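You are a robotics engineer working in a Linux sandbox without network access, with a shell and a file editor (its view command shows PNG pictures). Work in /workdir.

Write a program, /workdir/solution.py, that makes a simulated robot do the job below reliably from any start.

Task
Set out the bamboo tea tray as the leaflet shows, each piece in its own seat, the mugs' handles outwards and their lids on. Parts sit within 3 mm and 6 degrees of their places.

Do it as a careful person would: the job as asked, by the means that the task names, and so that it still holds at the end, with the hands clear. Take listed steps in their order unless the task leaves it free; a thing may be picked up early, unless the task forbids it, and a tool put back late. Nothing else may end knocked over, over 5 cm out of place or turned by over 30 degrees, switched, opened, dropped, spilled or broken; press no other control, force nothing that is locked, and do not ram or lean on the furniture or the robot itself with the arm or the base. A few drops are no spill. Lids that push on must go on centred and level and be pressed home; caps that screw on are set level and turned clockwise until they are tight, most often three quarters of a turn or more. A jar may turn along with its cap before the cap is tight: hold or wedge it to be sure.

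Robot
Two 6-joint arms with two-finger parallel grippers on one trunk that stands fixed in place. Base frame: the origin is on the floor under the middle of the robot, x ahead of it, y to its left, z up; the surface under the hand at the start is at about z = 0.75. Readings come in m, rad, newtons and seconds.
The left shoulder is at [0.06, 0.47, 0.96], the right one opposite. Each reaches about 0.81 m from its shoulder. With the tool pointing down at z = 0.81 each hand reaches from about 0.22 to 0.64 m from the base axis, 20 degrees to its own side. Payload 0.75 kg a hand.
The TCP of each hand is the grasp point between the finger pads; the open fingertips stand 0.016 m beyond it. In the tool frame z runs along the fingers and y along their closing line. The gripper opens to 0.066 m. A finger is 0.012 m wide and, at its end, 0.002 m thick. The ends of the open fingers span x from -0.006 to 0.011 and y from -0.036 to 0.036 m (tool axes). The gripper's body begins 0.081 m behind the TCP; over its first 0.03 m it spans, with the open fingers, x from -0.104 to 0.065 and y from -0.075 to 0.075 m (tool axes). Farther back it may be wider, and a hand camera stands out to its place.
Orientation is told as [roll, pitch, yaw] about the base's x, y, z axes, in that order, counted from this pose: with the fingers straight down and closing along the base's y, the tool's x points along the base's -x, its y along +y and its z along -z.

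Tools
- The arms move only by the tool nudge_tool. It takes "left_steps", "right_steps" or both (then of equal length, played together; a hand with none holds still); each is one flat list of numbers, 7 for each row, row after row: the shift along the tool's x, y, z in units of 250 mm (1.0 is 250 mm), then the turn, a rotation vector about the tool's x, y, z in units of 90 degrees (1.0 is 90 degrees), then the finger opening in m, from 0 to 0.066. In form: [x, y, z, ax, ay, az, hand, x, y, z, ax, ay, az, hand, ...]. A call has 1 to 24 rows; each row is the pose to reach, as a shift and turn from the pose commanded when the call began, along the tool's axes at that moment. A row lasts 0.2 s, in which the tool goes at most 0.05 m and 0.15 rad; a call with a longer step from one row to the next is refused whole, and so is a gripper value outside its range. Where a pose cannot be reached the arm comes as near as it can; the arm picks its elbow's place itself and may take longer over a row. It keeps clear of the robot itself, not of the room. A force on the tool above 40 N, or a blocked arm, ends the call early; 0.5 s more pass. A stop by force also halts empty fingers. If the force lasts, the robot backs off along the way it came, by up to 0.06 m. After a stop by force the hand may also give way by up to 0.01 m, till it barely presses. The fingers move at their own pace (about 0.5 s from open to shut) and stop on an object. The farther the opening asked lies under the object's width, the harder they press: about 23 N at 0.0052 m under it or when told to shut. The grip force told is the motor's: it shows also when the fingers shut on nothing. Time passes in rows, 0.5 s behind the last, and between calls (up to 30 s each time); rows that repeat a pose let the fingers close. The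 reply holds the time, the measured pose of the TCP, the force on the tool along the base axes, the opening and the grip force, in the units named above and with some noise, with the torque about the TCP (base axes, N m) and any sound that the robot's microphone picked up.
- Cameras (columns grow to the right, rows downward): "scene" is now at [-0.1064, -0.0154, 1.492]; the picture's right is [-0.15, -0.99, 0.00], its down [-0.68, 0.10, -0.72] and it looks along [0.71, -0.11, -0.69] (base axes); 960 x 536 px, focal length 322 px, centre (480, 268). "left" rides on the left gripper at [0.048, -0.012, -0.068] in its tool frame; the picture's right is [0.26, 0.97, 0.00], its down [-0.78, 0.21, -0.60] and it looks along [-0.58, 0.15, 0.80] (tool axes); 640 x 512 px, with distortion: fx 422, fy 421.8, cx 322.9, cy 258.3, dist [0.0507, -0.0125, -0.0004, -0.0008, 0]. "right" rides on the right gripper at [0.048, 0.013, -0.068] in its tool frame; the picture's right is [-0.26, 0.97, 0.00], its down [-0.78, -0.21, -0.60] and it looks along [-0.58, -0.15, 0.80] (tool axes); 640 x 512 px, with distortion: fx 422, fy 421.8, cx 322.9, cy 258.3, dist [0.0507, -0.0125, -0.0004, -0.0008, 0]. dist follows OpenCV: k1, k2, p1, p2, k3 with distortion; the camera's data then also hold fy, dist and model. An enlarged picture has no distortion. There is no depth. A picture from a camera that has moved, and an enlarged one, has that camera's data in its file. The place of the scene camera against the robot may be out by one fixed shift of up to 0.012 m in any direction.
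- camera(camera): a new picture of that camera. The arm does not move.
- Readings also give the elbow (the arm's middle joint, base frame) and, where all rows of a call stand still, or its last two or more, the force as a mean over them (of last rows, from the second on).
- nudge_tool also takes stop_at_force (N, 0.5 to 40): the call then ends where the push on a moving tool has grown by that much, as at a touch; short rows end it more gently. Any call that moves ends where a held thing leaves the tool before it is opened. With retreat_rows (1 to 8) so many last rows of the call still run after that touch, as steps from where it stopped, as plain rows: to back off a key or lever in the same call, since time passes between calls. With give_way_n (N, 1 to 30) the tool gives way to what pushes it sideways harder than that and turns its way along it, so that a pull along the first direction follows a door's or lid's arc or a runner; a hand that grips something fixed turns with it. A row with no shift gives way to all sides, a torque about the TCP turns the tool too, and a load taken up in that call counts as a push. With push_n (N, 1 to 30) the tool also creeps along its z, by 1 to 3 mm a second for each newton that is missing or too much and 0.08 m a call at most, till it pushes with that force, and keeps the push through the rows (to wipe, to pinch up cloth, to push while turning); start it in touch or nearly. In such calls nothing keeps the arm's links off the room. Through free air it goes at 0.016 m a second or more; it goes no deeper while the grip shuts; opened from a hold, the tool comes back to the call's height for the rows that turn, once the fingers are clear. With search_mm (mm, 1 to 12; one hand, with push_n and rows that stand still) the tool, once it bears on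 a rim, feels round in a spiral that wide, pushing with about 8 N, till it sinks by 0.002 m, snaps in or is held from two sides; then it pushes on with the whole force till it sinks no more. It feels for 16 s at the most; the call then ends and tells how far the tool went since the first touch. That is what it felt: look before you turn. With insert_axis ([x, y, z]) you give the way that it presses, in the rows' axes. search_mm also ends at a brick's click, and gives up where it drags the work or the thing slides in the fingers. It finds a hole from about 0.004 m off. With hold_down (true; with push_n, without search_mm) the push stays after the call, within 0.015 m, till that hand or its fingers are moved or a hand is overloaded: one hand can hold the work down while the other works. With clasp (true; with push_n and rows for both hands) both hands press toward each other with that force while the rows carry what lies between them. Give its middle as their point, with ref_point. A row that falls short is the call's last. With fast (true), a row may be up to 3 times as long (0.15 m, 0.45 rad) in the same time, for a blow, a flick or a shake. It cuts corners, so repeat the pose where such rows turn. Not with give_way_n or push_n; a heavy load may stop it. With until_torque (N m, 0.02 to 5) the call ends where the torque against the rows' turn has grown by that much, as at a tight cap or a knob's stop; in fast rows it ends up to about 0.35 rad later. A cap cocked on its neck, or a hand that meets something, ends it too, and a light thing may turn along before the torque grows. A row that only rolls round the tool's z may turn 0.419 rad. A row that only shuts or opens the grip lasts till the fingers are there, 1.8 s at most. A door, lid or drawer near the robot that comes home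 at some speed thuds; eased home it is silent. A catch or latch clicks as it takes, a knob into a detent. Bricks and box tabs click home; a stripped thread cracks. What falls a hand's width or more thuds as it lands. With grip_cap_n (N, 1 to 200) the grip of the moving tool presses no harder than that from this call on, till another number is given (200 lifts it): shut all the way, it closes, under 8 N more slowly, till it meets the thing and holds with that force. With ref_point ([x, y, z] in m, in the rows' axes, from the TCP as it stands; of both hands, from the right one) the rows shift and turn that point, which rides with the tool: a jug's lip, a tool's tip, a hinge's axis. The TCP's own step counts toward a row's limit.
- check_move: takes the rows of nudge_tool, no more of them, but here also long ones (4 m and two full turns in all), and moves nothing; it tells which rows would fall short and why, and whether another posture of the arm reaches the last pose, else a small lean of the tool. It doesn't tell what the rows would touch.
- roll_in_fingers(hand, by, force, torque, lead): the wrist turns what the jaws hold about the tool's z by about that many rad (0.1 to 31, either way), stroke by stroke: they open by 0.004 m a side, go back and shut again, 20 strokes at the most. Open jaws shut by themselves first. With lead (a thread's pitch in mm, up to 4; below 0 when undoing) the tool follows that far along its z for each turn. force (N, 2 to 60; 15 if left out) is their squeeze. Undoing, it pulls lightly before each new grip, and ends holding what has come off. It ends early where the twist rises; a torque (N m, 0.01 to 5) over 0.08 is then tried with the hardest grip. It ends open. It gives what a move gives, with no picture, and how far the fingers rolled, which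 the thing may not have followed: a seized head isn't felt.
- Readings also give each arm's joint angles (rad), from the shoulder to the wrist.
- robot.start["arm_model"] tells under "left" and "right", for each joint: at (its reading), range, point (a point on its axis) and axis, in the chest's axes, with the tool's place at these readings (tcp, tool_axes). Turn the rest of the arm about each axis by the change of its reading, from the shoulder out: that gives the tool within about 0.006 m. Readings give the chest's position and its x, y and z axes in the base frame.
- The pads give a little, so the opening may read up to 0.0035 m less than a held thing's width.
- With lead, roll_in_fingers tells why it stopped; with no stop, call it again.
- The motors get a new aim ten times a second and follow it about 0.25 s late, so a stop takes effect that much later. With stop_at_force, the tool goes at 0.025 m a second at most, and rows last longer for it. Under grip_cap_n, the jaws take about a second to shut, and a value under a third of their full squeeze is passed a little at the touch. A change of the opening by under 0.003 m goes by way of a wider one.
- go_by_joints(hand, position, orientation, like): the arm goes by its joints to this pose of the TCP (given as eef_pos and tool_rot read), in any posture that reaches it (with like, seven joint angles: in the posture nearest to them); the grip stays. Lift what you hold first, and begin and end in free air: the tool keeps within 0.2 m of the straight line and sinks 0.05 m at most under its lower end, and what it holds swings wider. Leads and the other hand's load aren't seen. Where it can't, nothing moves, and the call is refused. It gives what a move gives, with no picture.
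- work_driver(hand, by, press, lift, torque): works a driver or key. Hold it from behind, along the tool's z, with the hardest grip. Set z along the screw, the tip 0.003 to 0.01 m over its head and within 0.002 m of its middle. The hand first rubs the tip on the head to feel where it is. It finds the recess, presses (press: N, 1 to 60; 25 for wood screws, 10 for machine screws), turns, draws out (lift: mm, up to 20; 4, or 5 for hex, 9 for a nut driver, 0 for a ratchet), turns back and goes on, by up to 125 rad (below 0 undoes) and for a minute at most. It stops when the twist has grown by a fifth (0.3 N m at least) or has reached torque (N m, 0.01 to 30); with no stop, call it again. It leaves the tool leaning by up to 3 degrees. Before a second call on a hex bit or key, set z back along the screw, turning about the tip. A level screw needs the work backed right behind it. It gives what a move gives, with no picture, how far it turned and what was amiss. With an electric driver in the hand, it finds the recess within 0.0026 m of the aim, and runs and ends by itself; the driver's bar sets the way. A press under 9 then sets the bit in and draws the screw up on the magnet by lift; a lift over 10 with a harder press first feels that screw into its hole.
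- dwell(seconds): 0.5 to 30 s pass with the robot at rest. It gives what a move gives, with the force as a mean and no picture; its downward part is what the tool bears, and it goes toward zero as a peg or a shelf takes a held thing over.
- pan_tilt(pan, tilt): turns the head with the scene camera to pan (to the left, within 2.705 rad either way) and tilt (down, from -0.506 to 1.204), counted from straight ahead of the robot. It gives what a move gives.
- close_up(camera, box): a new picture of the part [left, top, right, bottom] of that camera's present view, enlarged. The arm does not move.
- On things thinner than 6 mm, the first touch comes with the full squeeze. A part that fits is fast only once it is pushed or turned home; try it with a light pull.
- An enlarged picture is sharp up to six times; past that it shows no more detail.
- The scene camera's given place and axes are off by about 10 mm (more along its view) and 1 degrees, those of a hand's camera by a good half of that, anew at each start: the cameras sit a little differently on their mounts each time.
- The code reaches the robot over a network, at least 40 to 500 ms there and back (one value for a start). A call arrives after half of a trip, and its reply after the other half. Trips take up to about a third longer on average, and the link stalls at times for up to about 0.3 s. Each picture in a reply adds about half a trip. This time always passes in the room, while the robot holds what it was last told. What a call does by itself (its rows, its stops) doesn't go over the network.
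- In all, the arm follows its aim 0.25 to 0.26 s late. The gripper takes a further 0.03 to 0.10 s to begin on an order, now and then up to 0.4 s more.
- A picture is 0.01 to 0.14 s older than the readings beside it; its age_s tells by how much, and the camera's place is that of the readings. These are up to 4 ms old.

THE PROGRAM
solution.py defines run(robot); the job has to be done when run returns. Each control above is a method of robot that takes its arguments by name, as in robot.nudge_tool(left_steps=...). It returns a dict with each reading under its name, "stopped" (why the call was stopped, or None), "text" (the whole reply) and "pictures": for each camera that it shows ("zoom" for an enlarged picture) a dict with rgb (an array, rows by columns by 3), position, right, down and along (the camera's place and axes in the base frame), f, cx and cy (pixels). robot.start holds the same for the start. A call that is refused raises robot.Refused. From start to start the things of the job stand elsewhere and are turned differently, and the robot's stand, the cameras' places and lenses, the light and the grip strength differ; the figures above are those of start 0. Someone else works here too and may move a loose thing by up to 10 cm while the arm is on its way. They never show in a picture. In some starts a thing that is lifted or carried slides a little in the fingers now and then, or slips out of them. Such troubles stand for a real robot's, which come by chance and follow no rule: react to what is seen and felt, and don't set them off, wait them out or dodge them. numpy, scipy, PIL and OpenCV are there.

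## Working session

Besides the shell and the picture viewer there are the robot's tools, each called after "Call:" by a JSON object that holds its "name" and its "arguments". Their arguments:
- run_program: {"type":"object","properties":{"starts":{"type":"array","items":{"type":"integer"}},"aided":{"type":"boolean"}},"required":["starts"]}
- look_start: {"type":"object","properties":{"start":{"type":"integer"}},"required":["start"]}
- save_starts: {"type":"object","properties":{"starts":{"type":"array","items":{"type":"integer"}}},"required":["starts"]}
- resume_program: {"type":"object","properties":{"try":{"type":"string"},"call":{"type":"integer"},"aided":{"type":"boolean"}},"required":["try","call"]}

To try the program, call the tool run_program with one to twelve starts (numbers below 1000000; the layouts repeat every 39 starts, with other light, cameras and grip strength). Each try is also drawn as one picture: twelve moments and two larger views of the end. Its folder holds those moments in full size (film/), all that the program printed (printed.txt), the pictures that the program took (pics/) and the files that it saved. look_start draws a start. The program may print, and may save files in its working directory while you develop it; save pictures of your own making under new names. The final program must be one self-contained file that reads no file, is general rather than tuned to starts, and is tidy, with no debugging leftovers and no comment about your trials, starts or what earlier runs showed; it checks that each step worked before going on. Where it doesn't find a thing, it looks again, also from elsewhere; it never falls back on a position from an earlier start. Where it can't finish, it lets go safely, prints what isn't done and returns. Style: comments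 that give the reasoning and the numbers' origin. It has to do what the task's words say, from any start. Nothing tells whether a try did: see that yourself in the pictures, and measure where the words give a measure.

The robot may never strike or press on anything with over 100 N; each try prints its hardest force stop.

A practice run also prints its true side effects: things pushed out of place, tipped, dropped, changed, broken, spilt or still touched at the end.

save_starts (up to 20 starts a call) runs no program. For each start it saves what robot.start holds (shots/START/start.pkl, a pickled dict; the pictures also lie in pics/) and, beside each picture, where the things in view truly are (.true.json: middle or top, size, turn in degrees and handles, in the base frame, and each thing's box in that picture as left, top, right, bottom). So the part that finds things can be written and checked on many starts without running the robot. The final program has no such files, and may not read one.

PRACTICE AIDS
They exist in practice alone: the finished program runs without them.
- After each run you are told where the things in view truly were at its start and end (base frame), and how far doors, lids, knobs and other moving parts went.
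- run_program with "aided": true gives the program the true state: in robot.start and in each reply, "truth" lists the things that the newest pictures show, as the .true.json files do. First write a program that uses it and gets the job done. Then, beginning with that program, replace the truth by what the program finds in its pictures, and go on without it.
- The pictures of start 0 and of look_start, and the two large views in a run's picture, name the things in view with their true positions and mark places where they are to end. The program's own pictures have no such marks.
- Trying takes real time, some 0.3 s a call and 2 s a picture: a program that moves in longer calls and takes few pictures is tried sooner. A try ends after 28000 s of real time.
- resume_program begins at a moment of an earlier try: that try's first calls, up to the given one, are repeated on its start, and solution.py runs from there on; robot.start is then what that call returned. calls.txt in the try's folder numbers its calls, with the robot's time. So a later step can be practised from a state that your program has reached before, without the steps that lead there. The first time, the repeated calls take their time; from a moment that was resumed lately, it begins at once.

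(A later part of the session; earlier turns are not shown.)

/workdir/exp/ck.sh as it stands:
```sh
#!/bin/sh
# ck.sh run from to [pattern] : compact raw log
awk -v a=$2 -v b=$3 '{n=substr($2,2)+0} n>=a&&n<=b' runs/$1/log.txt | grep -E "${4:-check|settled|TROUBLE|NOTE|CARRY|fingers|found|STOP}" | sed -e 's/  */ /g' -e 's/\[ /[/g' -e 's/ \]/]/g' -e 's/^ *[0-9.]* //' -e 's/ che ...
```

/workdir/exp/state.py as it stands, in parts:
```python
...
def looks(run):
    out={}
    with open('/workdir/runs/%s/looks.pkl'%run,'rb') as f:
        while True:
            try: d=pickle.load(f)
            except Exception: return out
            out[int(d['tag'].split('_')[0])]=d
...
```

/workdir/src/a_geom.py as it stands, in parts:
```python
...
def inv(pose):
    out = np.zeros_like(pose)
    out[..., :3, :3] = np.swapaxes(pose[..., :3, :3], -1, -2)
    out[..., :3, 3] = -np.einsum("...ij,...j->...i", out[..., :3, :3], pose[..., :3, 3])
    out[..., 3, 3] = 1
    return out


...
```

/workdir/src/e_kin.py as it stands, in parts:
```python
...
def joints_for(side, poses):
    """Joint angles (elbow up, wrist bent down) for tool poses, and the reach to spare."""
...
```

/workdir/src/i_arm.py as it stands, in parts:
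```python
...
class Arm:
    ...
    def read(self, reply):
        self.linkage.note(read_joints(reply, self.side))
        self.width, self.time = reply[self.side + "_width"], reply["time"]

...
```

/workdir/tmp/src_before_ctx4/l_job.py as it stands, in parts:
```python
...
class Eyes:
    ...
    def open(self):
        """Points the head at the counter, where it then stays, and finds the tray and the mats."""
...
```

```bash
cd /workdir && P="check|TROUBLE|NOTE|fingers|found|move|refind|SURVEY|plan|TEXT"; echo 38; grep "green" runs/020_start38/log.txt | grep -v see | cut -c1-130 | head; W=170 sh exp/ck.sh 020_start38 655 731 "TROUBLE|NOTE|found|refind|SURVEY|plan|CARRY"; W=200 sh exp/ck.sh 020_start38 726 731 "move|TEXT|see";  echo 102;  W=200 sh exp/ck.sh 020_start102 1283 1290 "$P|CARRY|watcher"; echo 32; W=210 sh exp/ck.sh 020_start32 1484 1519 "check|see|STROKE" | sed 's/ [a-km-z][a-z]*:[0-9.]*!*//g'
```

```text
38
   5.5 c8   found green carton 0.72 [236.  -18.2 780.4] tilt 0 
  83.3 c38   found green carton 0.73 [217.8 -11.7 780.3] tilt 0 
 890.1 c445   found green carton 0.73 [218.  -11.4 780.4] tilt 0 
1274.7 c658 plan cpu 0.0 NO ROUTE ['green carton']
1308.1 c671   found green carton 0.72 [218.3 -11.5 780.3] tilt 0 
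1335.5 c678   refind green carton True cpu 1.6
1467.6 c728   found green carton 0.90 [216.9 -14.6 780.3] tilt 0 
c658 plan cpu 0.0 NO ROUTE ['green carton']
c671 found green carton 0.72 [218.3 -11.5 780.3] tilt 0 
c675 SURVEY missing [] cpu 18
c675 NOTE hunt []
c678 refind green carton True cpu 1.6
c728 found green carton 0.90 [216.9 -14.6 780.3] tilt 0 
c729 TROUBLE in move the left arm did not follow
c727 move l pace 30.0 miss [-27.8 -6.9 -20.8] dq [-92.8 0.5 80.7 -1.4 -77.1 1.4] F [0.1 -1.1 -2.5] w 65.6
c728 see 728_left tra:0.84 lefmat:0.98 lid:0.83 grecar:0.89 inf:0.71
c729 TROUBLE in move the left arm did not follow
c730 move l pace 10.0 miss [0.8 1.7 -1.1] dq [3.6 2.2 0.1 -1.6 5.2 -2.1] F [1.8 -3.4 -3.2] w 65.6
102
c1283 move l pace 10.0 miss [-0.3 0.9 -1.7] dq [-0. 2.8 -1.1 3.7 3.7 -1.6] F [7. -2.3 -1.8] w 16.8
c1284 move l pace 3.8 miss [-1.2 1.5 -3.1] dq [1.3 -0.4 6.8 -2.2 1.6 4.1] F [9.8 -4.5 -2.2] w 16.8
c1285 move l pace 10.0 miss [-0.1 0.6 -0.7] dq [-0.1 1.9 -2.2 1.5 3.3 3.9] F [-4.8 2.6 -0.3] w 16.8
c1286 fingers l asked 0.0 read 7.2
c1287 move l pace 5.0 miss [-0.4 -0.2 -1.6] dq [-0. -0. 4.8 3. -3.8 -2.2] F [-5.7 2.5 -2.1] w 6.6
c1288 TROUBLE in move the left arm did not follow
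c1289 move l pace 10.0 miss [3.1 0.3 -34.8] dq [0. 46.5 1.7 5.1 8.8 -6.8] F [11.5 -3.9 -0.8] w 6.6
32
c1484 see 1484_zoom lefmat:0.78 lid:0.82 lid:0.89
c1484 T 0.82 s[0.2 0.2 -0. -0.6 0.3 -0.2] 
c1489 see 1489_left lefmat:1.00
c1492 see 1492_left lid:
c1494 see 1494_left lid:0.92
c1501 see 1501_right lefmat:0.87 lid:0.81
c1504 see 1504_right lefmat:0.86 lid:0.80 
c1506 see 1506_right lefmat:0.88 lid:0.82 lid:0.91 div
c1508 see 1508_right lefmat:0.89 lid:0.91
c1515 see 1513_zoom lefmat:0.86 lid:0.89 
c1515 see 1514_zoom lefmat:0.86
c1515 see 1515_zoom lid:0.90
c1515 see 1513_zoom lefmat:0.86 lid:0.88 
c1515 see 1514_zoom lefmat:0.86
c1515 see 1515_zoom lid:0.90
c1518 see 1516_zoom lefmat:0.85 lid:0.91 
c1518 see 1517_zoom lefmat:0.86
c1518 see 1518_zoom lid:0.90
```

View /workdir/runs/020_start38/film.png

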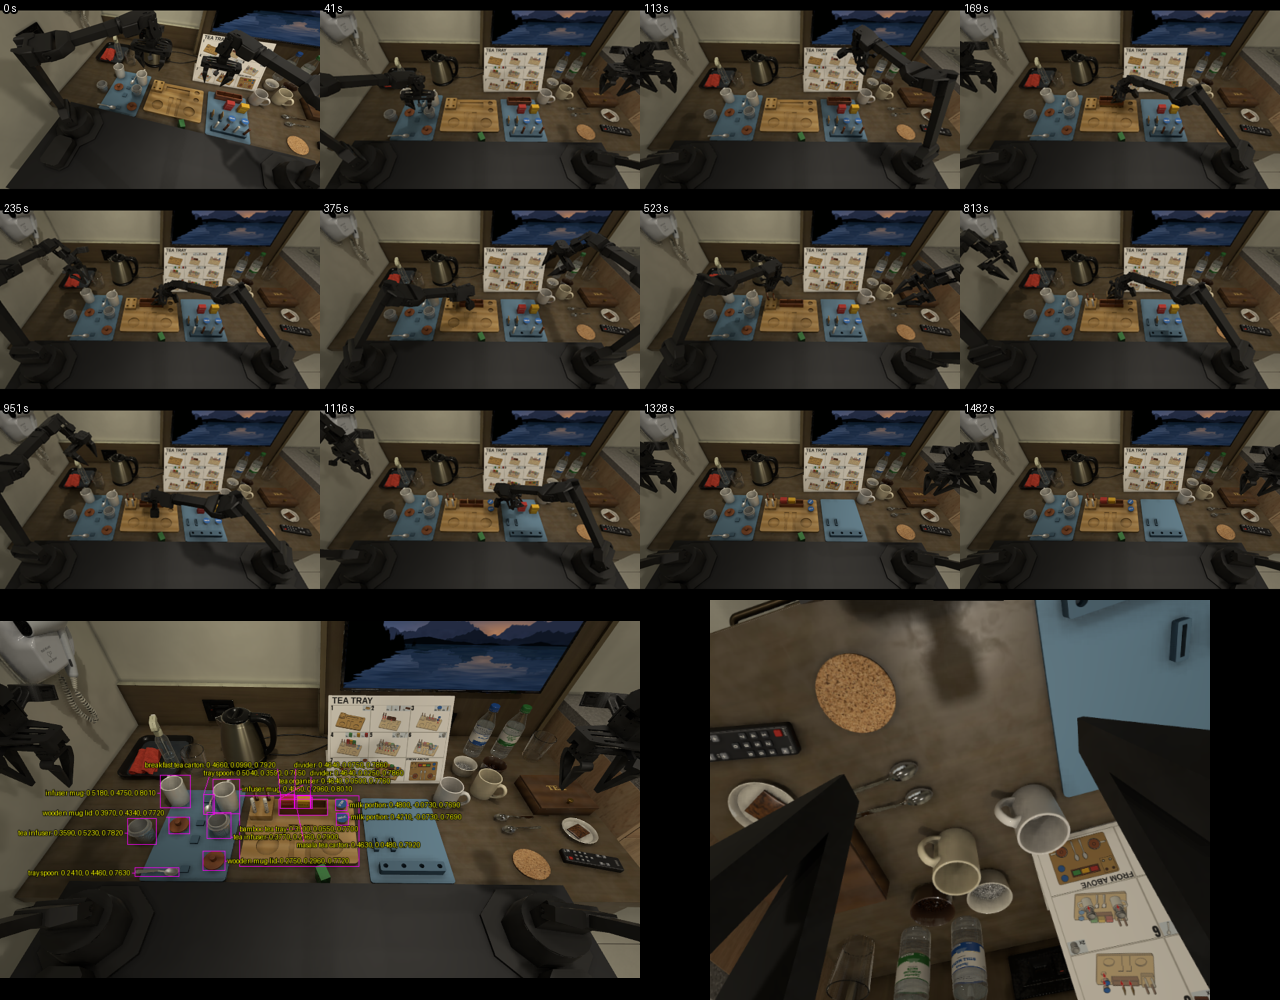

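```bash
cd /workdir && sed -n '726,730p' runs/020_start38/calls.txt | cut -c1-250; sed -n '1287,1290p' runs/020_start102/calls.txt | cut -c1-250; grep -h "TEXT" runs/020_*/log.txt | sed 's/.*TEXT//' | cut -c1-90 | sort | uniq -c | sort -rn | head -5; awk '{n=substr($2,2)+0} n>=1440&&n<=1512' runs/020_start32/log.txt | grep -E "see|check|STROKE" | sed -E 's/ (tra|lefmat|rigmat|org|spo|mil|div|[a-z]+car|[a-z]+sti):[0-9.]+!?//g; s/inhand \[[^]]*\]//; s/  +/ /g' | cut -c7-150
cat > tmp/q.py <<'E'
exec(open('/workdir/exp/state.py').read())
np.set_printoptions(precision=3)
L=looks('020_start38')
for n in (726,728):
    if n in L:
        for side,pose,w,places in L[n]['arms']: print(n,side,pose[:3,3],pose[:3,2],joints_for(side,pose)[0],places[3])
E
python3 tmp/q.py
```

```text
726 1464.1 s nudge_tool
727 1467.6 s nudge_tool
728 1467.8 s camera
729 1472.0 s nudge_tool
730 1473.6 s nudge_tool
1287 2555.0 s nudge_tool
1288 2560.9 s nudge_tool
1289 2562.4 s nudge_tool
1290 2563.2 s go_by_joints
      4  stopped in row 9 (left hand): the held thing left the tool; the commanded pose is now the
      1  stopped in row 4 (left hand): the held thing left the tool; the commanded pose is now the
      1  stopped in row 3 (right hand): the held thing left the tool; the commanded pose is now th
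 c1440 see 1440_rightzoom mug:0.84 inf:0.65 lid:0.89 lid:0.84
 c1441 see 1441_zoom mug:0.89
 c1441 check lid True 0.89 toseat [-0. -0.1 0. 0.4 -0.9 7.7] 
 c1446 see 1446_left mug:0.91 lid:0.76 inf:0.85
 c1447 see 1447_rightzoom mug:0.81 inf:0.63 lid:0.94 inf:0.54 lid:0.85
 c1447 check lid True 0.94 toseat [ 0.2 -0.4 0. 0.2 -0.4 0.6] 
 c1447 STROKE lid goal 0.0 got 0.6 [ 0.2 -0.4 0. 0.2 -0.4 0.6] bend 0.71 wrist 0.62
 c1450 see 1450_left mug:0.97 inf:0.75 lid:0.81
 c1451 see 1451_rightzoom mug:0.84 mug:0.93 inf:0.56 lid:0.92 lid:0.88
 c1452 see 1452_zoom mug:0.85
 c1452 check lid True 0.92 toseat [ 0.1 -0.7 -0. -0.1 -0.5 -0.3] 
 c1457 see 1457_left lid:0.77
 c1459 see 1459_left lid:0.74
 c1459 check lid True 0.74 
 c1466 see 1466_left lid:0.65 mug:0.90 inf:0.74
 c1467 see 1467_rightzoom mug:0.81 inf:0.70 lid:0.76 lid:0.87
 c1468 see 1468_zoom mug:0.88 mug:0.82 inf:0.69 inf:0.77 lid:0.81 lid:0.88
 c1468 check lid True 0.81 toseat [-0.5 -0.1 -0. 1.7 2. 27.4] 
 c1470 see 1470_left mug:0.79 lid:0.71 inf:0.81
 c1471 see 1471_rightzoom mug:0.84 inf:0.60 lid:0.79 lid:0.81
 c1472 see 1472_zoom mug:0.88 mug:0.80 inf:0.74 inf:0.75 lid:0.78 lid:0.90
 c1472 check lid True 0.78 toseat [ 0. -0.2 -0. 1.1 0.5 7.1] 
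 c1478 see 1478_left mug:0.82 inf:0.81 lid:0.72
 c1479 see 1479_rightzoom mug:0.84 inf:0.60 lid:0.83 lid:0.83
 c1479 check lid True 0.83 toseat [-0. -0.2 -0. -0.6 0.2 0.2] 
 c1479 STROKE lid goal 0.0 got 0.2 [-0. -0.2 -0. -0.6 0.2 0.2] bend 0.93 wrist 1.12
 c1482 see 1482_left lid:0.73 mug:0.96 inf:0.96
 c1483 see 1483_rightzoom mug:0.84 inf:0.63 lid:0.89 lid:0.84
 c1484 see 1484_zoom mug:0.89 mug:0.81 inf:0.65 inf:0.71 lid:0.82 lid:0.89
 c1484 check lid True 0.82 toseat [ 0.2 0.2 -0. -0.6 0.3 -0.2] 
 c1489 see 1489_left mug:0.83 inf:0.99
 c1492 see 1492_left mug:0.75 inf:0.59 mug:0.71 inf:0.53 lid:0.57 lid:0.92
 c1494 see 1494_left mug:0.73 inf:0.56 lid:0.92 inf:0.83
 c1501 see 1501_right mug:0.79 inf:0.68 lid:0.81 mug:0.86
 c1504 see 1504_right mug:0.84 inf:0.65 mug:0.84 lid:0.80 inf:0.53 lid:0.91
 c1506 see 1506_right mug:0.78 mug:0.74 inf:0.68 lid:0.82 inf:0.55 lid:0.91
 c1508 see 1508_right mug:0.80 inf:0.40! lid:0.91
728 left [0.255 0.267 0.92 ] [-0.067  0.122 -0.99 ] [-0.83  -0.047  2.119  0.035  1.206  1.   ] [0.267 0.242 1.121]
728 right [ 0.236 -0.484  1.131] [-0.02   0.051 -0.998] [-0.133 -0.552  1.84   0.051  1.88  -0.085] [ 0.238 -0.492  1.33 ]
```

```bash
cd /workdir && cat > tmp/q.py <<'E'
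exec(open('/workdir/exp/state.py').read())
np.set_printoptions(precision=1)
def rel(a,b):
    T=inv(a)@b; return np.append(T[:3,3]*1e3,np.degrees(np.arccos(min(T[2,2],1))))
for run,lo,hi in (('020_start32',1470,1512),('020_start102',1505,1544)):
  L=looks(run)
  for n in sorted(L):
    if lo<=n<=hi:
        th=L[n]['things']; tray=th[0][2]; o=[]
        for m in [p for nm,k,p in th if nm=='mug']:
            i=min([p for nm,k,p in th if nm=='infuser'],key=lambda p:np.linalg.norm((p-m)[:2,3])); l=min([p for nm,k,p in th if nm=='lid'],key=lambda p:np.linalg.norm((p-m)[:2,3]))
            o+=[rel(tray,m),rel(m,i),rel(m,l)]
        print(n,*o)
E
python3 tmp/q.py | sed 's/  */ /g; s/\[ /[/g'; grep -h votes runs/020_start32/log.txt | sed 's/.*mug+/mug+/'
```

```text
1470 [-61.6 -96.8 8.1 0.1] [0.6 -1.1 33.3 0.3] [0.7 -1.8 92.1 0.5] [-62.4 96.1 8.3 0.1] [-1.5 0.6 33.2 0.2] [-0.5 1.1 99.4 0.6]
1471 [-61.6 -96.8 8.1 0.1] [0.6 -1.1 33.3 0.3] [0.7 -1.9 92.1 0.5] [-62.4 96.1 8.2 0.1] [-1.5 0.6 33.2 0.2] [-0.6 1.1 99.3 0.5]
1472 [-61.6 -96.8 8.1 0.1] [0.6 -1.1 33.3 0.3] [0.7 -1.9 92.1 0.4] [-62.4 96.1 8.2 0.1] [-1.5 0.6 33.2 0.3] [-0.6 1.1 99.3 0.5]
1478 [-61.6 -96.8 8.1 0.1] [0.6 -1.1 33.3 0.3] [0.7 -1.9 92.1 0.4] [-62.4 96.1 8.2 0.1] [-1.4 0.6 33.2 0.2] [-2.1 0.7 92.4 0.8]
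1479 [-61.6 -96.8 8.1 0.1] [0.6 -1.1 33.3 0.3] [0.7 -1.9 92.1 0.4] [-62.4 96.1 8.2 0.1] [-1.4 0.6 33.2 0.2] [-2.2 0.7 92.5 0.4]
1482 [-61.6 -96.8 8.1 0.1] [0.6 -1.1 33.3 0.3] [0.7 -1.9 92.1 0.4] [-62.4 96.1 8.2 0.1] [-1.4 0.6 33.2 0.2] [-2.1 0.8 92.2 1.2]
1483 [-61.6 -96.8 8.1 0.1] [0.6 -1.1 33.3 0.3] [0.7 -1.9 92.1 0.4] [-62.4 96.1 8.2 0.1] [-1.3 0.6 33.3 0.2] [-2.3 0.8 92.1 0.2]
1484 [-61.6 -96.8 8.1 0.1] [0.7 -1.1 33.4 0.3] [0.7 -1.9 92.1 0.4] [-62.4 96.1 8.2 0.1] [-1.3 0.6 33.3 0.3] [-2.2 0.8 92.1 0.2]
1489 [-61.6 -96.8 8.1 0.1] [0.7 -1.1 33.4 0.3] [0.7 -1.9 92.1 0.4] [-62.6 96.3 8.1 0.1] [-1.6 0.4 33.3 0.2] [-2.4 0.6 92.1 0.3]
1492 [-61.8 -97. 8.1 0. ] [1. -1.1 33.4 0.6] [0.6 -2.2 92.2 0.4] [-62.6 96.4 8.1 0.1] [-1.6 0.7 33.3 0.3] [-2.1 0.5 92. 0.6]
1494 [-61.6 -97. 8. 0. ] [0.6 -0.8 33.4 0.9] [0.1 -1.5 92.1 1.5] [-62.7 96.3 8.1 0.1] [-1.6 0.9 33.3 0.4] [-2.2 0.6 92. 0.6]
1501 [-61.6 -96.7 8.1 0. ] [0.1 -0.6 33.4 1. ] [0.6 -1.5 92. 1.8] [-62.5 96.5 8.1 0.2] [-1.6 0.9 33.3 0.4] [-2.3 0.6 92. 0.6]
1504 [-61.9 -96.9 8.3 0.1] [-0.1 -0.6 33.6 0.8] [0.4 -1.4 92.1 0.4] [-62.4 96.6 8.3 0.2] [3.7 0.6 34. 0.6] [-1.4 0.3 92. 0.8]
1506 [-61.4 -96.9 8.2 0.1] [0.1 -1.2 33.5 0.8] [0.5 -1.8 92.1 0.5] [-61.7 97.2 8.5 0.4] [3.5 -0.1 33.9 1. ] [-2.3 1. 90.9 0.3]
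1508 [-61.4 -97. 8.2 0.1] [0.1 -1.2 33.5 0.8] [0.5 -1.8 92.1 0.5] [-62.3 96.5 8.7 0.7] [2. 0.5 33.7 0.9] [-2.6 1.2 91. 0.2]
1507 [-63. 96.6 8.3 0.1] [0.2 -0.6 33.4 0.4] [0.5 0.6 92. 0.4] [-63.4 -96.8 8.3 0.1] [0. 0.4 33.5 0.2] [-1.2 0.1 91.9 0.5]
1508 [-63. 96.6 8.3 0.1] [0.1 -0.5 33.4 0.4] [0.4 0.6 91.9 0.1] [-63.4 -96.7 8.3 0.1] [0.1 0.4 33.5 0.3] [-1.2 0.1 91.9 0.5]
1511 [-63. 96.5 8.3 0.1] [0.1 -0.5 33.4 0.4] [0.6 0.6 91.8 0.7] [-63.4 -96.7 8.3 0.1] [0.1 0.4 33.5 0.3] [-1.2 0.1 91.9 0.5]
1512 [-63. 96.5 8.3 0.1] [0. -0.4 33.4 0.4] [0.5 0.6 91.7 0.5] [-63.4 -96.7 8.3 0.1] [0.1 0.4 33.4 0.3] [-1.2 0.1 91.9 0.5]
1513 [-63. 96.6 8.3 0.1] [-0. -0.5 33.5 0.5] [0.5 0.6 91.8 0.4] [-63.4 -96.7 8.3 0.1] [0.1 0.4 33.5 0.3] [-1.2 0.1 91.9 0.5]
1518 [-63. 96.6 8.3 0.1] [-0. -0.5 33.5 0.5] [0.5 0.6 91.8 0.4] [-63.4 -96.7 8.3 0.1] [0.1 0.4 33.5 0.3] [-1.2 0.1 91.9 0.5]
1521 [-62.9 96.4 8.3 0.2] [-0. -0.5 33.5 0.5] [0.5 0.6 91.8 0.4] [-63.8 -98.1 8.6 0.3] [0.2 0.9 33.3 1. ] [-2. 0.3 91.4 0.3]
1523 [-62.9 96.5 8.3 0.2] [-0. -0.5 33.5 0.5] [0.5 0.6 91.8 0.4] [-63.5 -96.2 8.7 0.3] [2.3 -1.2 33.4 1.1] [-1.3 -0.4 91.7 1.1]
1528 [-62.9 96.5 8.3 0.2] [-0. -0.5 33.5 0.5] [0.5 0.6 91.8 0.4] [-62.1 -94.3 8.8 0.5] [-0.2 0.2 33.5 1.7] [-2.5 0.9 91.8 1.5]
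1530 [-62.8 96.8 8.1 0.2] [6.6 -1.1 33.7 0.9] [1.7 -0. 91.4 0.4] [-61.8 -95.6 8.9 0.4] [0.6 -1. 33.3 1.5] [-0.5 -1.9 91.3 0.4]
1532 [-63. 96.5 8.1 0.2] [-0.2 -0.2 33.4 0.9] [0.7 0.4 91.9 0.2] [-63.7 -96.5 8.8 0.3] [0. 1.9 33.4 1. ] [-1. 0.6 91.3 0.8]
1537 [-63.5 96.5 8.2 0.3] [0. -0.5 33.7 0.5] [0.6 0.5 92. 0.7] [-63.7 -96.5 8.8 0.3] [0.1 1.9 33.4 1. ] [-1. 0.6 91.3 0.8]
1541 [-63.2 96.6 8.2 0.1] [-0. 0. 33.4 1. ] [0.7 0.2 91.7 0.8] [-64.2 -96.7 8.8 0.2] [-0.7 1.8 33.4 0.9] [-1.4 0.9 91.3 0.6]
1542 [-63.2 96.6 8.3 0.1] [-0. 0.1 33.4 1.1] [0.7 0.2 91.7 0.8] [-64.2 -96.7 8.8 0.2] [-0.7 1.8 33.4 0.9] [-1.4 0.9 91.3 0.6]
1543 [-63.2 96.6 8.3 0.1] [-0. 0.1 33.4 1.1] [0.7 0.2 91.7 0.8] [-64.1 -96.7 8.8 0.1] [-0.7 1.7 33.4 0.8] [-1.4 0.9 91.3 0.6]
mug+6 inf+10 inf+5 lid+5 lid-2
mug+5 inf+6 inf+0 lid+3 lid+0
mug+4 inf+7 inf-1 lid+4 lid+0
```

```bash
cd /workdir && wc -l src/*.py && cat src/l_eyes.py && cat exp/edit.py && cat build.sh
```

```text
   108 src/a_geom.py
   161 src/c_mesh.py
   270 src/c_things.py
   376 src/d_view.py
    82 src/e_kin.py
   214 src/f_belief.py
   211 src/g_search.py
   342 src/h_scene.py
   240 src/i_arm.py
   204 src/j_grips.py
   321 src/k_route.py
    94 src/l_eyes.py
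   183 src/m_moves.py
   252 src/n_carry.py
   365 src/o_job.py
  3423 total


# --------------------------------------------------------------------------
# Looking with the scene camera.
# --------------------------------------------------------------------------

# Focal lengths in pixels of enlarged scene pictures; the last is the sharpest there is.
WHOLE, TILE, FINE = 700, 1200, 1900


class Eyes:
    """Takes pictures and keeps the scene up to date."""

    def __init__(self, robot, scene):
        self.robot, self.scene, self.wide = robot, scene, None

    def open(self):
        """Points the head at the counter, where it then stays, and finds the tray."""
        scene = self.scene
        for pan, tilt in ((0, 0.85), (0.25, 0.75), (-0.25, 0.75)):
            self.robot.pan_tilt(pan=pan, tilt=tilt)
            picture = self.robot.camera(camera="scene")["pictures"]["scene"]
            scene.camera.put(told_pose(picture), spreads(1.2 * DEG, [8 * MM, 8 * MM, 12 * MM]))
            self.wide, scene.home = View(picture, scene.camera), None
            for _, pixel in list(Search(self.wide, scene).spots(scene.tray.kind, 2)):
                scene.home = self.wide.on_level(pixel, TABLE_Z + TRAY_TOP * MM)
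                scene.search([self.zoom(scene.home, TILE)], [scene.tray])
                if scene.tray.known:
                    scene.home = scene.tray.pose[:3, 3].copy()
                    return
        raise Trouble("the tray was not found")

    def zoom(self, point, focal):
        box = self.wide.box_about(point, focal)
        return View(self.robot.close_up(camera="scene", box=box)["pictures"]["zoom"], self.scene.camera)

    def tiles(self, x):
        """Three pictures across the counter, so far beyond the tray's first place."""
        return [self.zoom(self.scene.home + [x, y, 0.03], TILE) for y in (0, 0.38, -0.38)]

    def survey(self):
        """Checks all things against pictures of the counter and looks for the missing.

        Seated pieces show too little from here to be given up; the hands look at those.
        A doubtful find is looked for anew, and kept as a lead if nothing better turns up.
        """
        scene, views, leads = self.scene, self.tiles(-0.02), []
        for things in (scene.boards, scene.pieces):
            for view in views:
                scene.observe(view)
            for thing in things:
                if thing.known and thing.parent is None:
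                    thing.known = thing.misses == 0 and (thing.merit >= SURE or thing.kind.is_board)
                    leads += [thing] * (thing.misses == 0)
            scene.search(views, things)
            scene.tray.known = True
        if not all(piece.known for piece in scene.pieces):  # those pictures cut off the counter's front edge
            views = self.tiles(-0.17)
            for view in views:
                scene.observe(view)
            scene.search(views, scene.pieces)
        for thing in leads:
            thing.known = thing.known or scene.has_room(thing.kind, thing.pose)
        if not any(arm.held for arm in scene.arms):  # else an arm hides part of the counter
            self.wide = View(self.robot.camera(camera="scene")["pictures"]["scene"], scene.camera)
            scene.chart(self.wide)

    def glance(self):
        """Tells from one picture whether the loose things that the arms leave in sight are in place."""
        view = self.zoom(self.scene.home + [-0.02, 0, 0.03], WHOLE)
        arms = widened(silhouette(view, [body for arm in self.scene.arms for body in arm.veils()]), 12)
        for thing in self.scene.things():
            hidden = view.sample(view.pixels(apply(thing.pose, thing.kind.skin))[None], arms).mean()
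            if thing.parent is None and hidden < 0.2 and self.scene.follow(view, thing) is False:
                if thing.misses and not self.scene.follow(self.zoom(thing.middle, TILE), thing):
                    return False
        return True

    def check(self, arm, piece, closely=True, watcher=None):
        """Looks at a piece from a hand, from the other if it watches, and from the head.

        Tells whether it is as thought, or None if no camera has it in sight.
        """
        scene, foot = self.scene, piece.pose[:3, 3] + 10 * MM * Z
        verdicts, views = [], []
        for camera in filter(None, (arm, watcher)):
            views.append(camera.view(None if camera is arm else foot))
            verdicts.append(scene.observe(views[-1]).get(piece))
        if closely or not any(verdicts):
            views.append(self.zoom(foot, FINE))
            verdicts.append(scene.observe(views[-1]).get(piece))
        if any(verdicts) or False not in verdicts:
            return any(verdicts) or None
        return arm.held is piece and any(scene.refind_held(view, piece) for view in views)
def sub(path, old, new, count=1):
    path = path if path.startswith('/') else '/workdir/' + (path if '/' in path else 'src/' + path)
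    s = open(path).read()
    assert old in s, (path, old[:70])
    open(path, 'w').write(s.replace(old, new, count))
def span(path, first, last, new):
    """replaces from the start of `first` up to (not including) `last`"""
    path = path if path.startswith('/') else '/workdir/' + (path if '/' in path else 'src/' + path)
    s = open(path).read()
    a = s.index(first); b = s.index(last, a + 1) if last else len(s)
    open(path, 'w').write(s[:a] + new + s[b:])
#!/bin/sh
# build.sh dev|final : joins src/*.py into solution.py (dev adds the logging hooks)
cd /workdir
if [ "$1" = final ]; then cat src/*.py > solution.py; else
  (echo "import os; os.environ.update(OMP_NUM_THREADS='1',OPENBLAS_NUM_THREADS='1')"; cat src/*.py exp/hooks.py) > solution.py; fi
python3 -c "compile(open('/workdir/solution.py').read(),'s','exec')" && wc -l solution.py
```

```bash
cd /workdir && cat src/o_job.py
```

```text
# --------------------------------------------------------------------------
# The job.
# --------------------------------------------------------------------------

def leaflet(tray):
    """The seats in the leaflet's order.  Within its steps those come first that others would bar."""
    organiser = Seat("organiser", tray, (*ORGANISER_POCKET, 6), 10, 0.6)
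    sticks = [Seat("coffee stick" if x > 70 else "sugar stick", tray, (x, y, 17), 23, 0.7, (0, 8))
              for x, y in STICK_HOLES]
    dividers = [Seat("divider", organiser, (-0.3, y, 4), 36, 0.4, (0, 8, 16)) for y in DIVIDER_GROOVES]
    milk = [Seat("milk", tray, (x, y, 6), 10, 0.9) for x, y in MILK_POCKETS]
    cartons = [Seat(colour + " carton", organiser, (0, y, 4), 52, 0.7, (0, 8, 15, 22))
               for colour, y in (("red", 50), ("yellow", 0), ("green", -50))]
    spoons = [Seat("spoon", tray, (-50, y, 11), 8, 0.9) for y in SPOON_GROOVES]
    mugs = [Seat("mug", tray, (x, y, 8), 8, 0.9) for x, y in MUG_POCKETS[::-1]]
    infusers = [Seat("infuser", mug, (0, 0, 33), 52, 1.5) for mug in mugs]
    lids = [Seat("lid", infuser, (0, 0, 59), 5, 0.6) for infuser in infusers]
    return [[organiser], sticks, dividers, milk, cartons, spoons, mugs, infusers, lids]


class Job:
    TRIES = 18  # for each seat; a route with relays takes up to three, and a search counts as much
    TIME = 8000  # seconds, some four times what the job takes
    PULL = 40 * MM  # of the 50 mm by which a thing may end out of place

    def __init__(self, robot):
        self.scene, self.rng = Scene(), np.random.default_rng(0)
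        self.arms = self.scene.arms = [Arm(robot, self.scene.belief, side) for side in SIDES]
        self.eyes, self.moves = Eyes(robot, self.scene), Moves(robot, self.scene, self.rng)
        self.steps = leaflet(self.scene.tray)
        self.seats = [seat for step in self.steps for seat in step]
        self.tries = collections.Counter()
        self.slid = 0.0  # how far along x the hands have moved the tray

    def attempt(self, action, *args):
        """Does something, and tells whether that went without trouble."""
        try:
            action(*args)
        except Rethink:
            pass
        except (Trouble, ValueError):  # the latter where a picture or a plan leaves nothing to choose from
            self.recover()
            return False
        return True

    def begin(self):
        for arm in self.arms:
            self.moves.resync(arm)
        self.eyes.open()
        self.eyes.survey()
        pixel = self.eyes.wide.pixels(self.scene.home)
        for arm in self.arms:
            self.attempt(self.moves.calibrate, arm)
        self.scene.home = self.eyes.wide.on_level(pixel, TABLE_Z)  # the hands have told where the camera is
        self.recover()

    def tray_shift(self, seats):
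        """How far along x the tray has to go before some seats are filled.

        Beyond x = 0.47 its far row is near the end of the arms' reach, and beyond 0.52 out of it.
        So it is drawn nearer.  If that takes more than PULL, it goes back once that row is filled.
        """
        x = self.scene.tray.pose[0, 3]
        berth, far_row = x - self.slid, seats[0].kind.name not in ("spoon", "mug", "infuser", "lid")
        goal = min(max(berth - self.PULL, 0.44) if berth > 0.47 else berth, 0.5 if far_row else 0.58)
        back = not far_row and self.slid < -self.PULL - 7 * MM
        return goal - x if goal < x - 8 * MM or back and goal > x + 7 * MM else 0.0

    def bring_tray(self, shift):
        """Slides the tray, or first carries off a piece that lies in its way.

        On a short pull such a piece is only touched so low that it slides along; a long one
        would push it off the counter.
        """
        tray = self.scene.tray
        start, goal = tray.pose[0, 3], shifted(tray.pose, shift * X)
        short = max(start - self.scene.home[0] + self.PULL + 8 * MM, 0)
        barring = [piece for piece in self.scene.pieces
                   if piece.known and piece.parent is None and not piece.kind.is_slim
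                   and distances(tray.kind.solids, apply(inv(goal) @ piece.pose, piece.kind.skin)).min() < 4 * MM]
        if barring and not -short < shift < 0:
            found = self.route_aside(barring, Aside(apply(tray.pose, np.sign(shift) * 0.17 * X), 0.22))
            if found:
                return self.carry(*found) and self.recover()
            shift = -short if shift < 0 else 0.0
        if abs(shift) > 6 * MM:
            self.attempt(self.slide_tray, shift)
            self.slid += np.clip(tray.pose[0, 3] - start, *sorted((0, 1.2 * shift)))

    def slide_tray(self, shift):
        """Pinches the tray by the rib between the spoons' grooves, and moves it along x."""
        tray, terrain = self.scene.tray, Terrain(self.scene)
        grips = grips_of(tray.kind).shunning(tray.tried_grips)
        tools = tray.pose @ grips.poses
        costs = np.array([effort(side, tools, 40 * MM) + effort(side, shifted(tools, shift * X), 40 * MM)
                          + terrain.crowding(side, tools, grips.openings[0]) + grips.costs for side in SIDES])
        if not np.isfinite(costs.min()):
            return
        side, index = np.unravel_index(np.argmin(costs), costs.shape)
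        arm, grip = self.arms[side], grips.poses[index]

        def check(place):
            if self.eyes.check(arm, tray) is False or np.linalg.norm(tray.pose[:3, 3] - place) > 15 * MM:
                raise Trouble("the tray is not where it should be")

        place = tray.pose[:3, 3].copy()
        self.moves.make_way_for(arm, tray.middle)
        arm.opening = grips.openings[index]
        self.moves.travel(arm, shifted(tray.pose @ grip, 40 * MM * Z))
        if not self.eyes.glance():
            raise Trouble("something has been moved")
        check(place)
        arm.glide([shifted(tray.pose @ grip, 12 * MM * Z)], Arm.APPROACH)
        check(place)
        tray.tried_grips.append(grip)
        arm.reach_in(shifted(tray.pose @ grip, 10 * MM * Z), tray.pose @ grip)
        arm.set_fingers(0)
        if arm.width < grips.widths[index] - 6 * MM:
            raise Trouble(f"the {arm.side} hand missed the tray")
        start = arm.pose
        arm.glide([shifted(start, shift * X)], Arm.CREEP, free=False)
        # The tray's friction holds the hand back by some millimetres; they are asked for once more.
        behind = np.clip(shift - (arm.pose - start)[0, 3], -8 * MM, 8 * MM)
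        arm.glide([shifted(start, (shift + 0.7 * behind) * X)], Arm.CREEP, free=False)
        tray.local = shifted(tray.local, (arm.pose - start)[:3, 3] * [1, 1, 0])
        tray.loosen(tray.nudge(5.0))
        arm.let_go(grips.openings[index])
        arm.glide([shifted(arm.pose, 30 * MM * Z)], Arm.APPROACH)
        check(place + shift * X)
        tray.tried_grips.clear()
        self.recover()

    def review(self):
        """Notes which seats are filled."""
        for seat in self.seats:
            piece = seat.piece
            if not (piece and piece.lodged and seat.carrier() and not seat.is_open()):
                seat.piece = next(filter(seat.holds, self.scene.pieces), None)
                if piece:
                    piece.lodged = False
            if seat.piece:
                seat.lodge()

    def loose(self, kind):
        seated = [seat.piece for seat in self.seats]
        return [piece for piece in self.scene.pieces if piece.kind is kind and piece not in seated]

    def next_route(self, seats):
        """The cheapest route of a loose piece to the first of some seats that has one."""
        held = [arm.held for arm in self.arms if arm.held]
        for seat in seats:
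            routes = [Route(self.scene, piece, seat, self.rng) for piece in self.loose(seat.kind)
                      if piece.known and (piece in held if held else piece.merit >= SURE and not piece.toppled)]
            legs = [(route, leg) for route in routes for leg in [route.first_leg()] if leg]
            if legs:
                return min(legs, key=lambda pair: pair[1].cost)
        return None

    def clearing_route(self, seats):
        """The route aside of a piece that bars another's way; that of a later step may leave its seat."""
        scene = self.scene
        kept = [seat.piece for seat in self.seats[:self.seats.index(seats[-1])]]
        for seat, piece in ((seat, piece) for seat in seats for piece in self.loose(seat.kind) if piece.known):
            ends = np.array([piece.middle, seat.pose()[:3, 3]])
            gaps = {other: distances(other.kind.solids, apply(inv(other.pose), ends)).min()
                    for other in scene.pieces
                    if other.known and other is not piece and other not in kept and not other.kind.is_slim}
            near = sorted((other for other in gaps if gaps[other] < 0.13), key=gaps.get)
            if not near or not Route(scene, piece, seat, self.rng, near).first_leg():
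                continue
            for other in near[::-1]:  # those stay that do no harm
                fewer = [each for each in near if each is not other]
                if fewer and Route(scene, piece, seat, self.rng, fewer).first_leg():
                    near = fewer
            found = self.route_aside(sorted(near, key=lambda each: -each.middle[2]), Aside(piece.middle))
            if found:
                return found
        return None

    def uncovering_route(self, seats):
        """The route aside of a piece that may hide one that no look has found; tall and far ones hide most."""
        if all(piece.known for seat in seats for piece in self.loose(seat.kind)):
            return None
        shadows = {piece: (piece.middle[2] - TABLE_Z) * piece.kind.girth * piece.middle[0]
                   for piece in self.scene.pieces
                   if piece.known and not (piece.handled or piece.lodged or piece.kind.is_slim)}
        return self.route_aside(sorted(shadows, key=shadows.get, reverse=True))

    def route_aside(self, pieces, aside=None):
        """The route of the first of some pieces that can be taken aside; by default, from where it is."""
        for piece in pieces:
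            route = Route(self.scene, piece, aside or Aside(piece.middle), self.rng)
            leg = route.first_leg()
            if leg:
                return route, leg
        return None

    def set_down(self, arm):
        """Lowers what a hand holds onto a low and roomy spot near it, just as it hangs, and lets go."""
        count, terrain, hand = 1500, Terrain(self.scene, [arm.held]), hand_points(arm.side, round(arm.width, 2))
        skin = apply(inv(arm.pose) @ arm.held.pose, arm.held.kind.skin)
        shifts = self.rng.normal(0, 0.14, (count, 3)) * [1, 1, 0]
        tools = shifted(np.tile(arm.pose, (count, 1, 1)), shifts)
        tools[:, :3, :3] = about(2, self.rng.uniform(-0.6, 0.6, count)) @ arm.pose[:3, :3]
        room = terrain.headroom(tools, np.vstack([skin, hand[::4]]))
        tools[:, 2, 3] -= room[:, 2] - 2 * MM
        fall = spread_over(tools, skin)[..., 2].min(axis=1) - TABLE_Z
        cost = (effort(arm.side, tools, 40 * MM) + 5 * np.linalg.norm(shifts, axis=1) + fall / (4 * MM)
                + 2 * (room[:, 4] < room[:, 2] - 3 * MM) + 10 * self.scene.brink(tools[:, :3, 3]))
        cost[~self.scene.open_ground.ravel()[terrain.cells(tools[:, :3, 3])]] = np.inf
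        if not np.isfinite(cost.min()):
            return
        tool = tools[np.argmin(cost)]
        self.moves.make_way_for(arm, tool[:3, 3])
        self.moves.travel(arm, shifted(tool, 30 * MM * Z))
        # It may not hang as thought, so the hand goes down till it is held up, by some 10 N at most.
        for _ in range(14):
            goal = shifted(arm.pose, -8 * MM * Z)
            if terrain.headroom(goal[None], hand)[0, 2] < 0:
                break
            arm.glide([goal], 1.5 * Arm.CREEP, free=False)
            if arm.miss(goal)[2] < -4.5 * MM:
                break
        self.release(arm)

    @staticmethod
    def release(arm):
        if arm.held:
            arm.held.forget()
        arm.let_go(arm.width + 2 * FINGER_GAP)

    def back_off(self, arm):
        """Lifts a hand clear of the deepest seat, and parks it unless it still holds a piece."""
        if arm.has_lost_it() or not arm.held and not arm.opening:
            self.release(arm)
        if not self.moves.is_parked(arm):
            arm.move(hoisted(arm, arm.pose, min(arm.pose[2, 3] + 0.06, 0.92)), Arm.APPROACH, free=False)
        if not arm.held:
            return self.moves.park(arm)
        arm.held.loosen(arm.held.nudge(3.0))
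        with contextlib.suppress(arm.robot.Refused):
            arm.jump(arm.joints - [0, 0.03, 0, 0, 0, 0])
        if self.eyes.check(arm, arm.held) is False:
            self.set_down(arm)
            self.moves.park(arm)

    def recover(self):
        """After trouble: backs both hands off and looks at everything anew."""
        for arm in sorted(self.arms, key=lambda arm: bool(arm.held)):
            for _ in range(3):
                with contextlib.suppress(Trouble):
                    self.back_off(arm)
                    break
        self.eyes.survey()

    def empty_hands(self):
        for arm in self.arms:
            if arm.held:
                self.attempt(self.set_down, arm)
        self.recover()

    def carry(self, route, leg):
        for seat in self.seats:
            if seat.piece is route.piece:
                seat.piece = None
        if self.attempt(Carry(self.moves, self.eyes, route).run, leg):
            return True
        route.piece.tried_grips.append(leg.grip)
        if route.holder:  # twice in trouble with the same hold
            self.empty_hands()
        return False

    def advance(self, seats):
        """Takes one step toward filling one of some seats."""
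        empty = not any(arm.held for arm in self.arms)
        shift, slide = self.tray_shift(seats), (self.scene.tray, seats[0].kind)
        if empty and shift and self.tries[slide] < 6:
            self.tries[slide] += 1
            return self.bring_tray(shift)
        if empty and any(seat.carrier().misses > 1 for seat in seats):
            self.tries.update(seats)
            if self.attempt(self.inspect) and not all(seat.carrier() for seat in seats):
                return
        found = self.next_route(seats)
        if not found and empty and self.tries[seats[0]] >= 3:  # not before a look from close by
            found = self.clearing_route(seats) or self.uncovering_route(seats)
        if not found:
            self.tries.update(3 * seats)
            self.empty_hands()
            self.attempt(self.moves.hunt, [piece for seat in seats for piece in self.loose(seat.kind)])
            return
        route, leg = found
        self.tries[route.seat if route.seat in seats else seats[0]] += 1
        # What a piece hid may show now; a mug's handle shows best with the arms out of the way.
        if self.carry(route, leg) and (route.seat not in seats or route.seat.is_open()):
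            self.recover()

    def work(self):
        """Fills the seats in the leaflet's order, as far as they can be filled."""
        while max(arm.time for arm in self.arms) < self.TIME:
            self.review()
            wanted = [[seat for seat in step
                       if not seat.piece and seat.carrier() and self.tries[seat] < self.TRIES]
                      for step in self.steps]
            seats = next(filter(None, wanted), None)
            if not seats:
                return
            if not self.attempt(self.advance, seats):
                self.tries.update(3 * seats)

    def inspect(self):
        """Looks over the tray from all sides, and gives up the pieces that most looks miss in their seats."""
        votes, filled = collections.Counter(), [seat for seat in self.seats if seat.piece]
        for x, y in ((70, 127), (75, 30), (75, -35), (60, -128), (-62, -96), (-50, 0), (-62, 96)):
            view = self.moves.vantage(apply(self.scene.tray.pose, np.array([x, y, 40]) * MM), self.arms)
            if view:
                for seat in filled:
                    seat.piece.misses = 0
                    seat.piece.loosen(seat.piece.nudge(1.0))
                verdicts = self.scene.observe(view)
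                for seat in filled:
                    if verdicts.get(seat.piece) or seat.piece.misses:
                        votes[seat] += 1 if verdicts[seat.piece] and seat.holds(seat.piece) else -1
                        seat.lodge()
        for seat in filled:
            if seat.kind.name == "infuser":  # little of it shows, but its lid sits right only if it does
                votes[seat] += max(votes[seat.upper[0]], 0)
            if votes[seat] < -1:
                for piece in self.scene.pieces:
                    if piece.parent is seat.piece:
                        piece.put(piece.pose, piece.nudge(2.0), beside=self.scene.tray)
                seat.piece.forget()
                seat.piece = None
        self.recover()
        self.review()
        return votes

    def finish(self):
        """Leaves the hands empty and clear, and tells what is not done."""
        if any(arm.held for arm in self.arms):
            self.empty_hands()
        for arm in self.arms:
            if not self.moves.is_parked(arm):
                self.attempt(self.moves.park, arm)
        self.review()
        for seat in self.seats:
            if not seat.piece:
                print(f"Not done: a {seat.kind.name} is not in its seat.")


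def run(robot):
    job = Job(robot)
    try:
        job.begin()
    except Trouble as trouble:
        print(f"Nothing is done: {trouble}.")
        return
    for _ in range(3):
        job.work()
        if job.attempt(job.inspect) and all(seat.piece for seat in job.seats):
            break
        job.tries.clear()
    job.finish()
```

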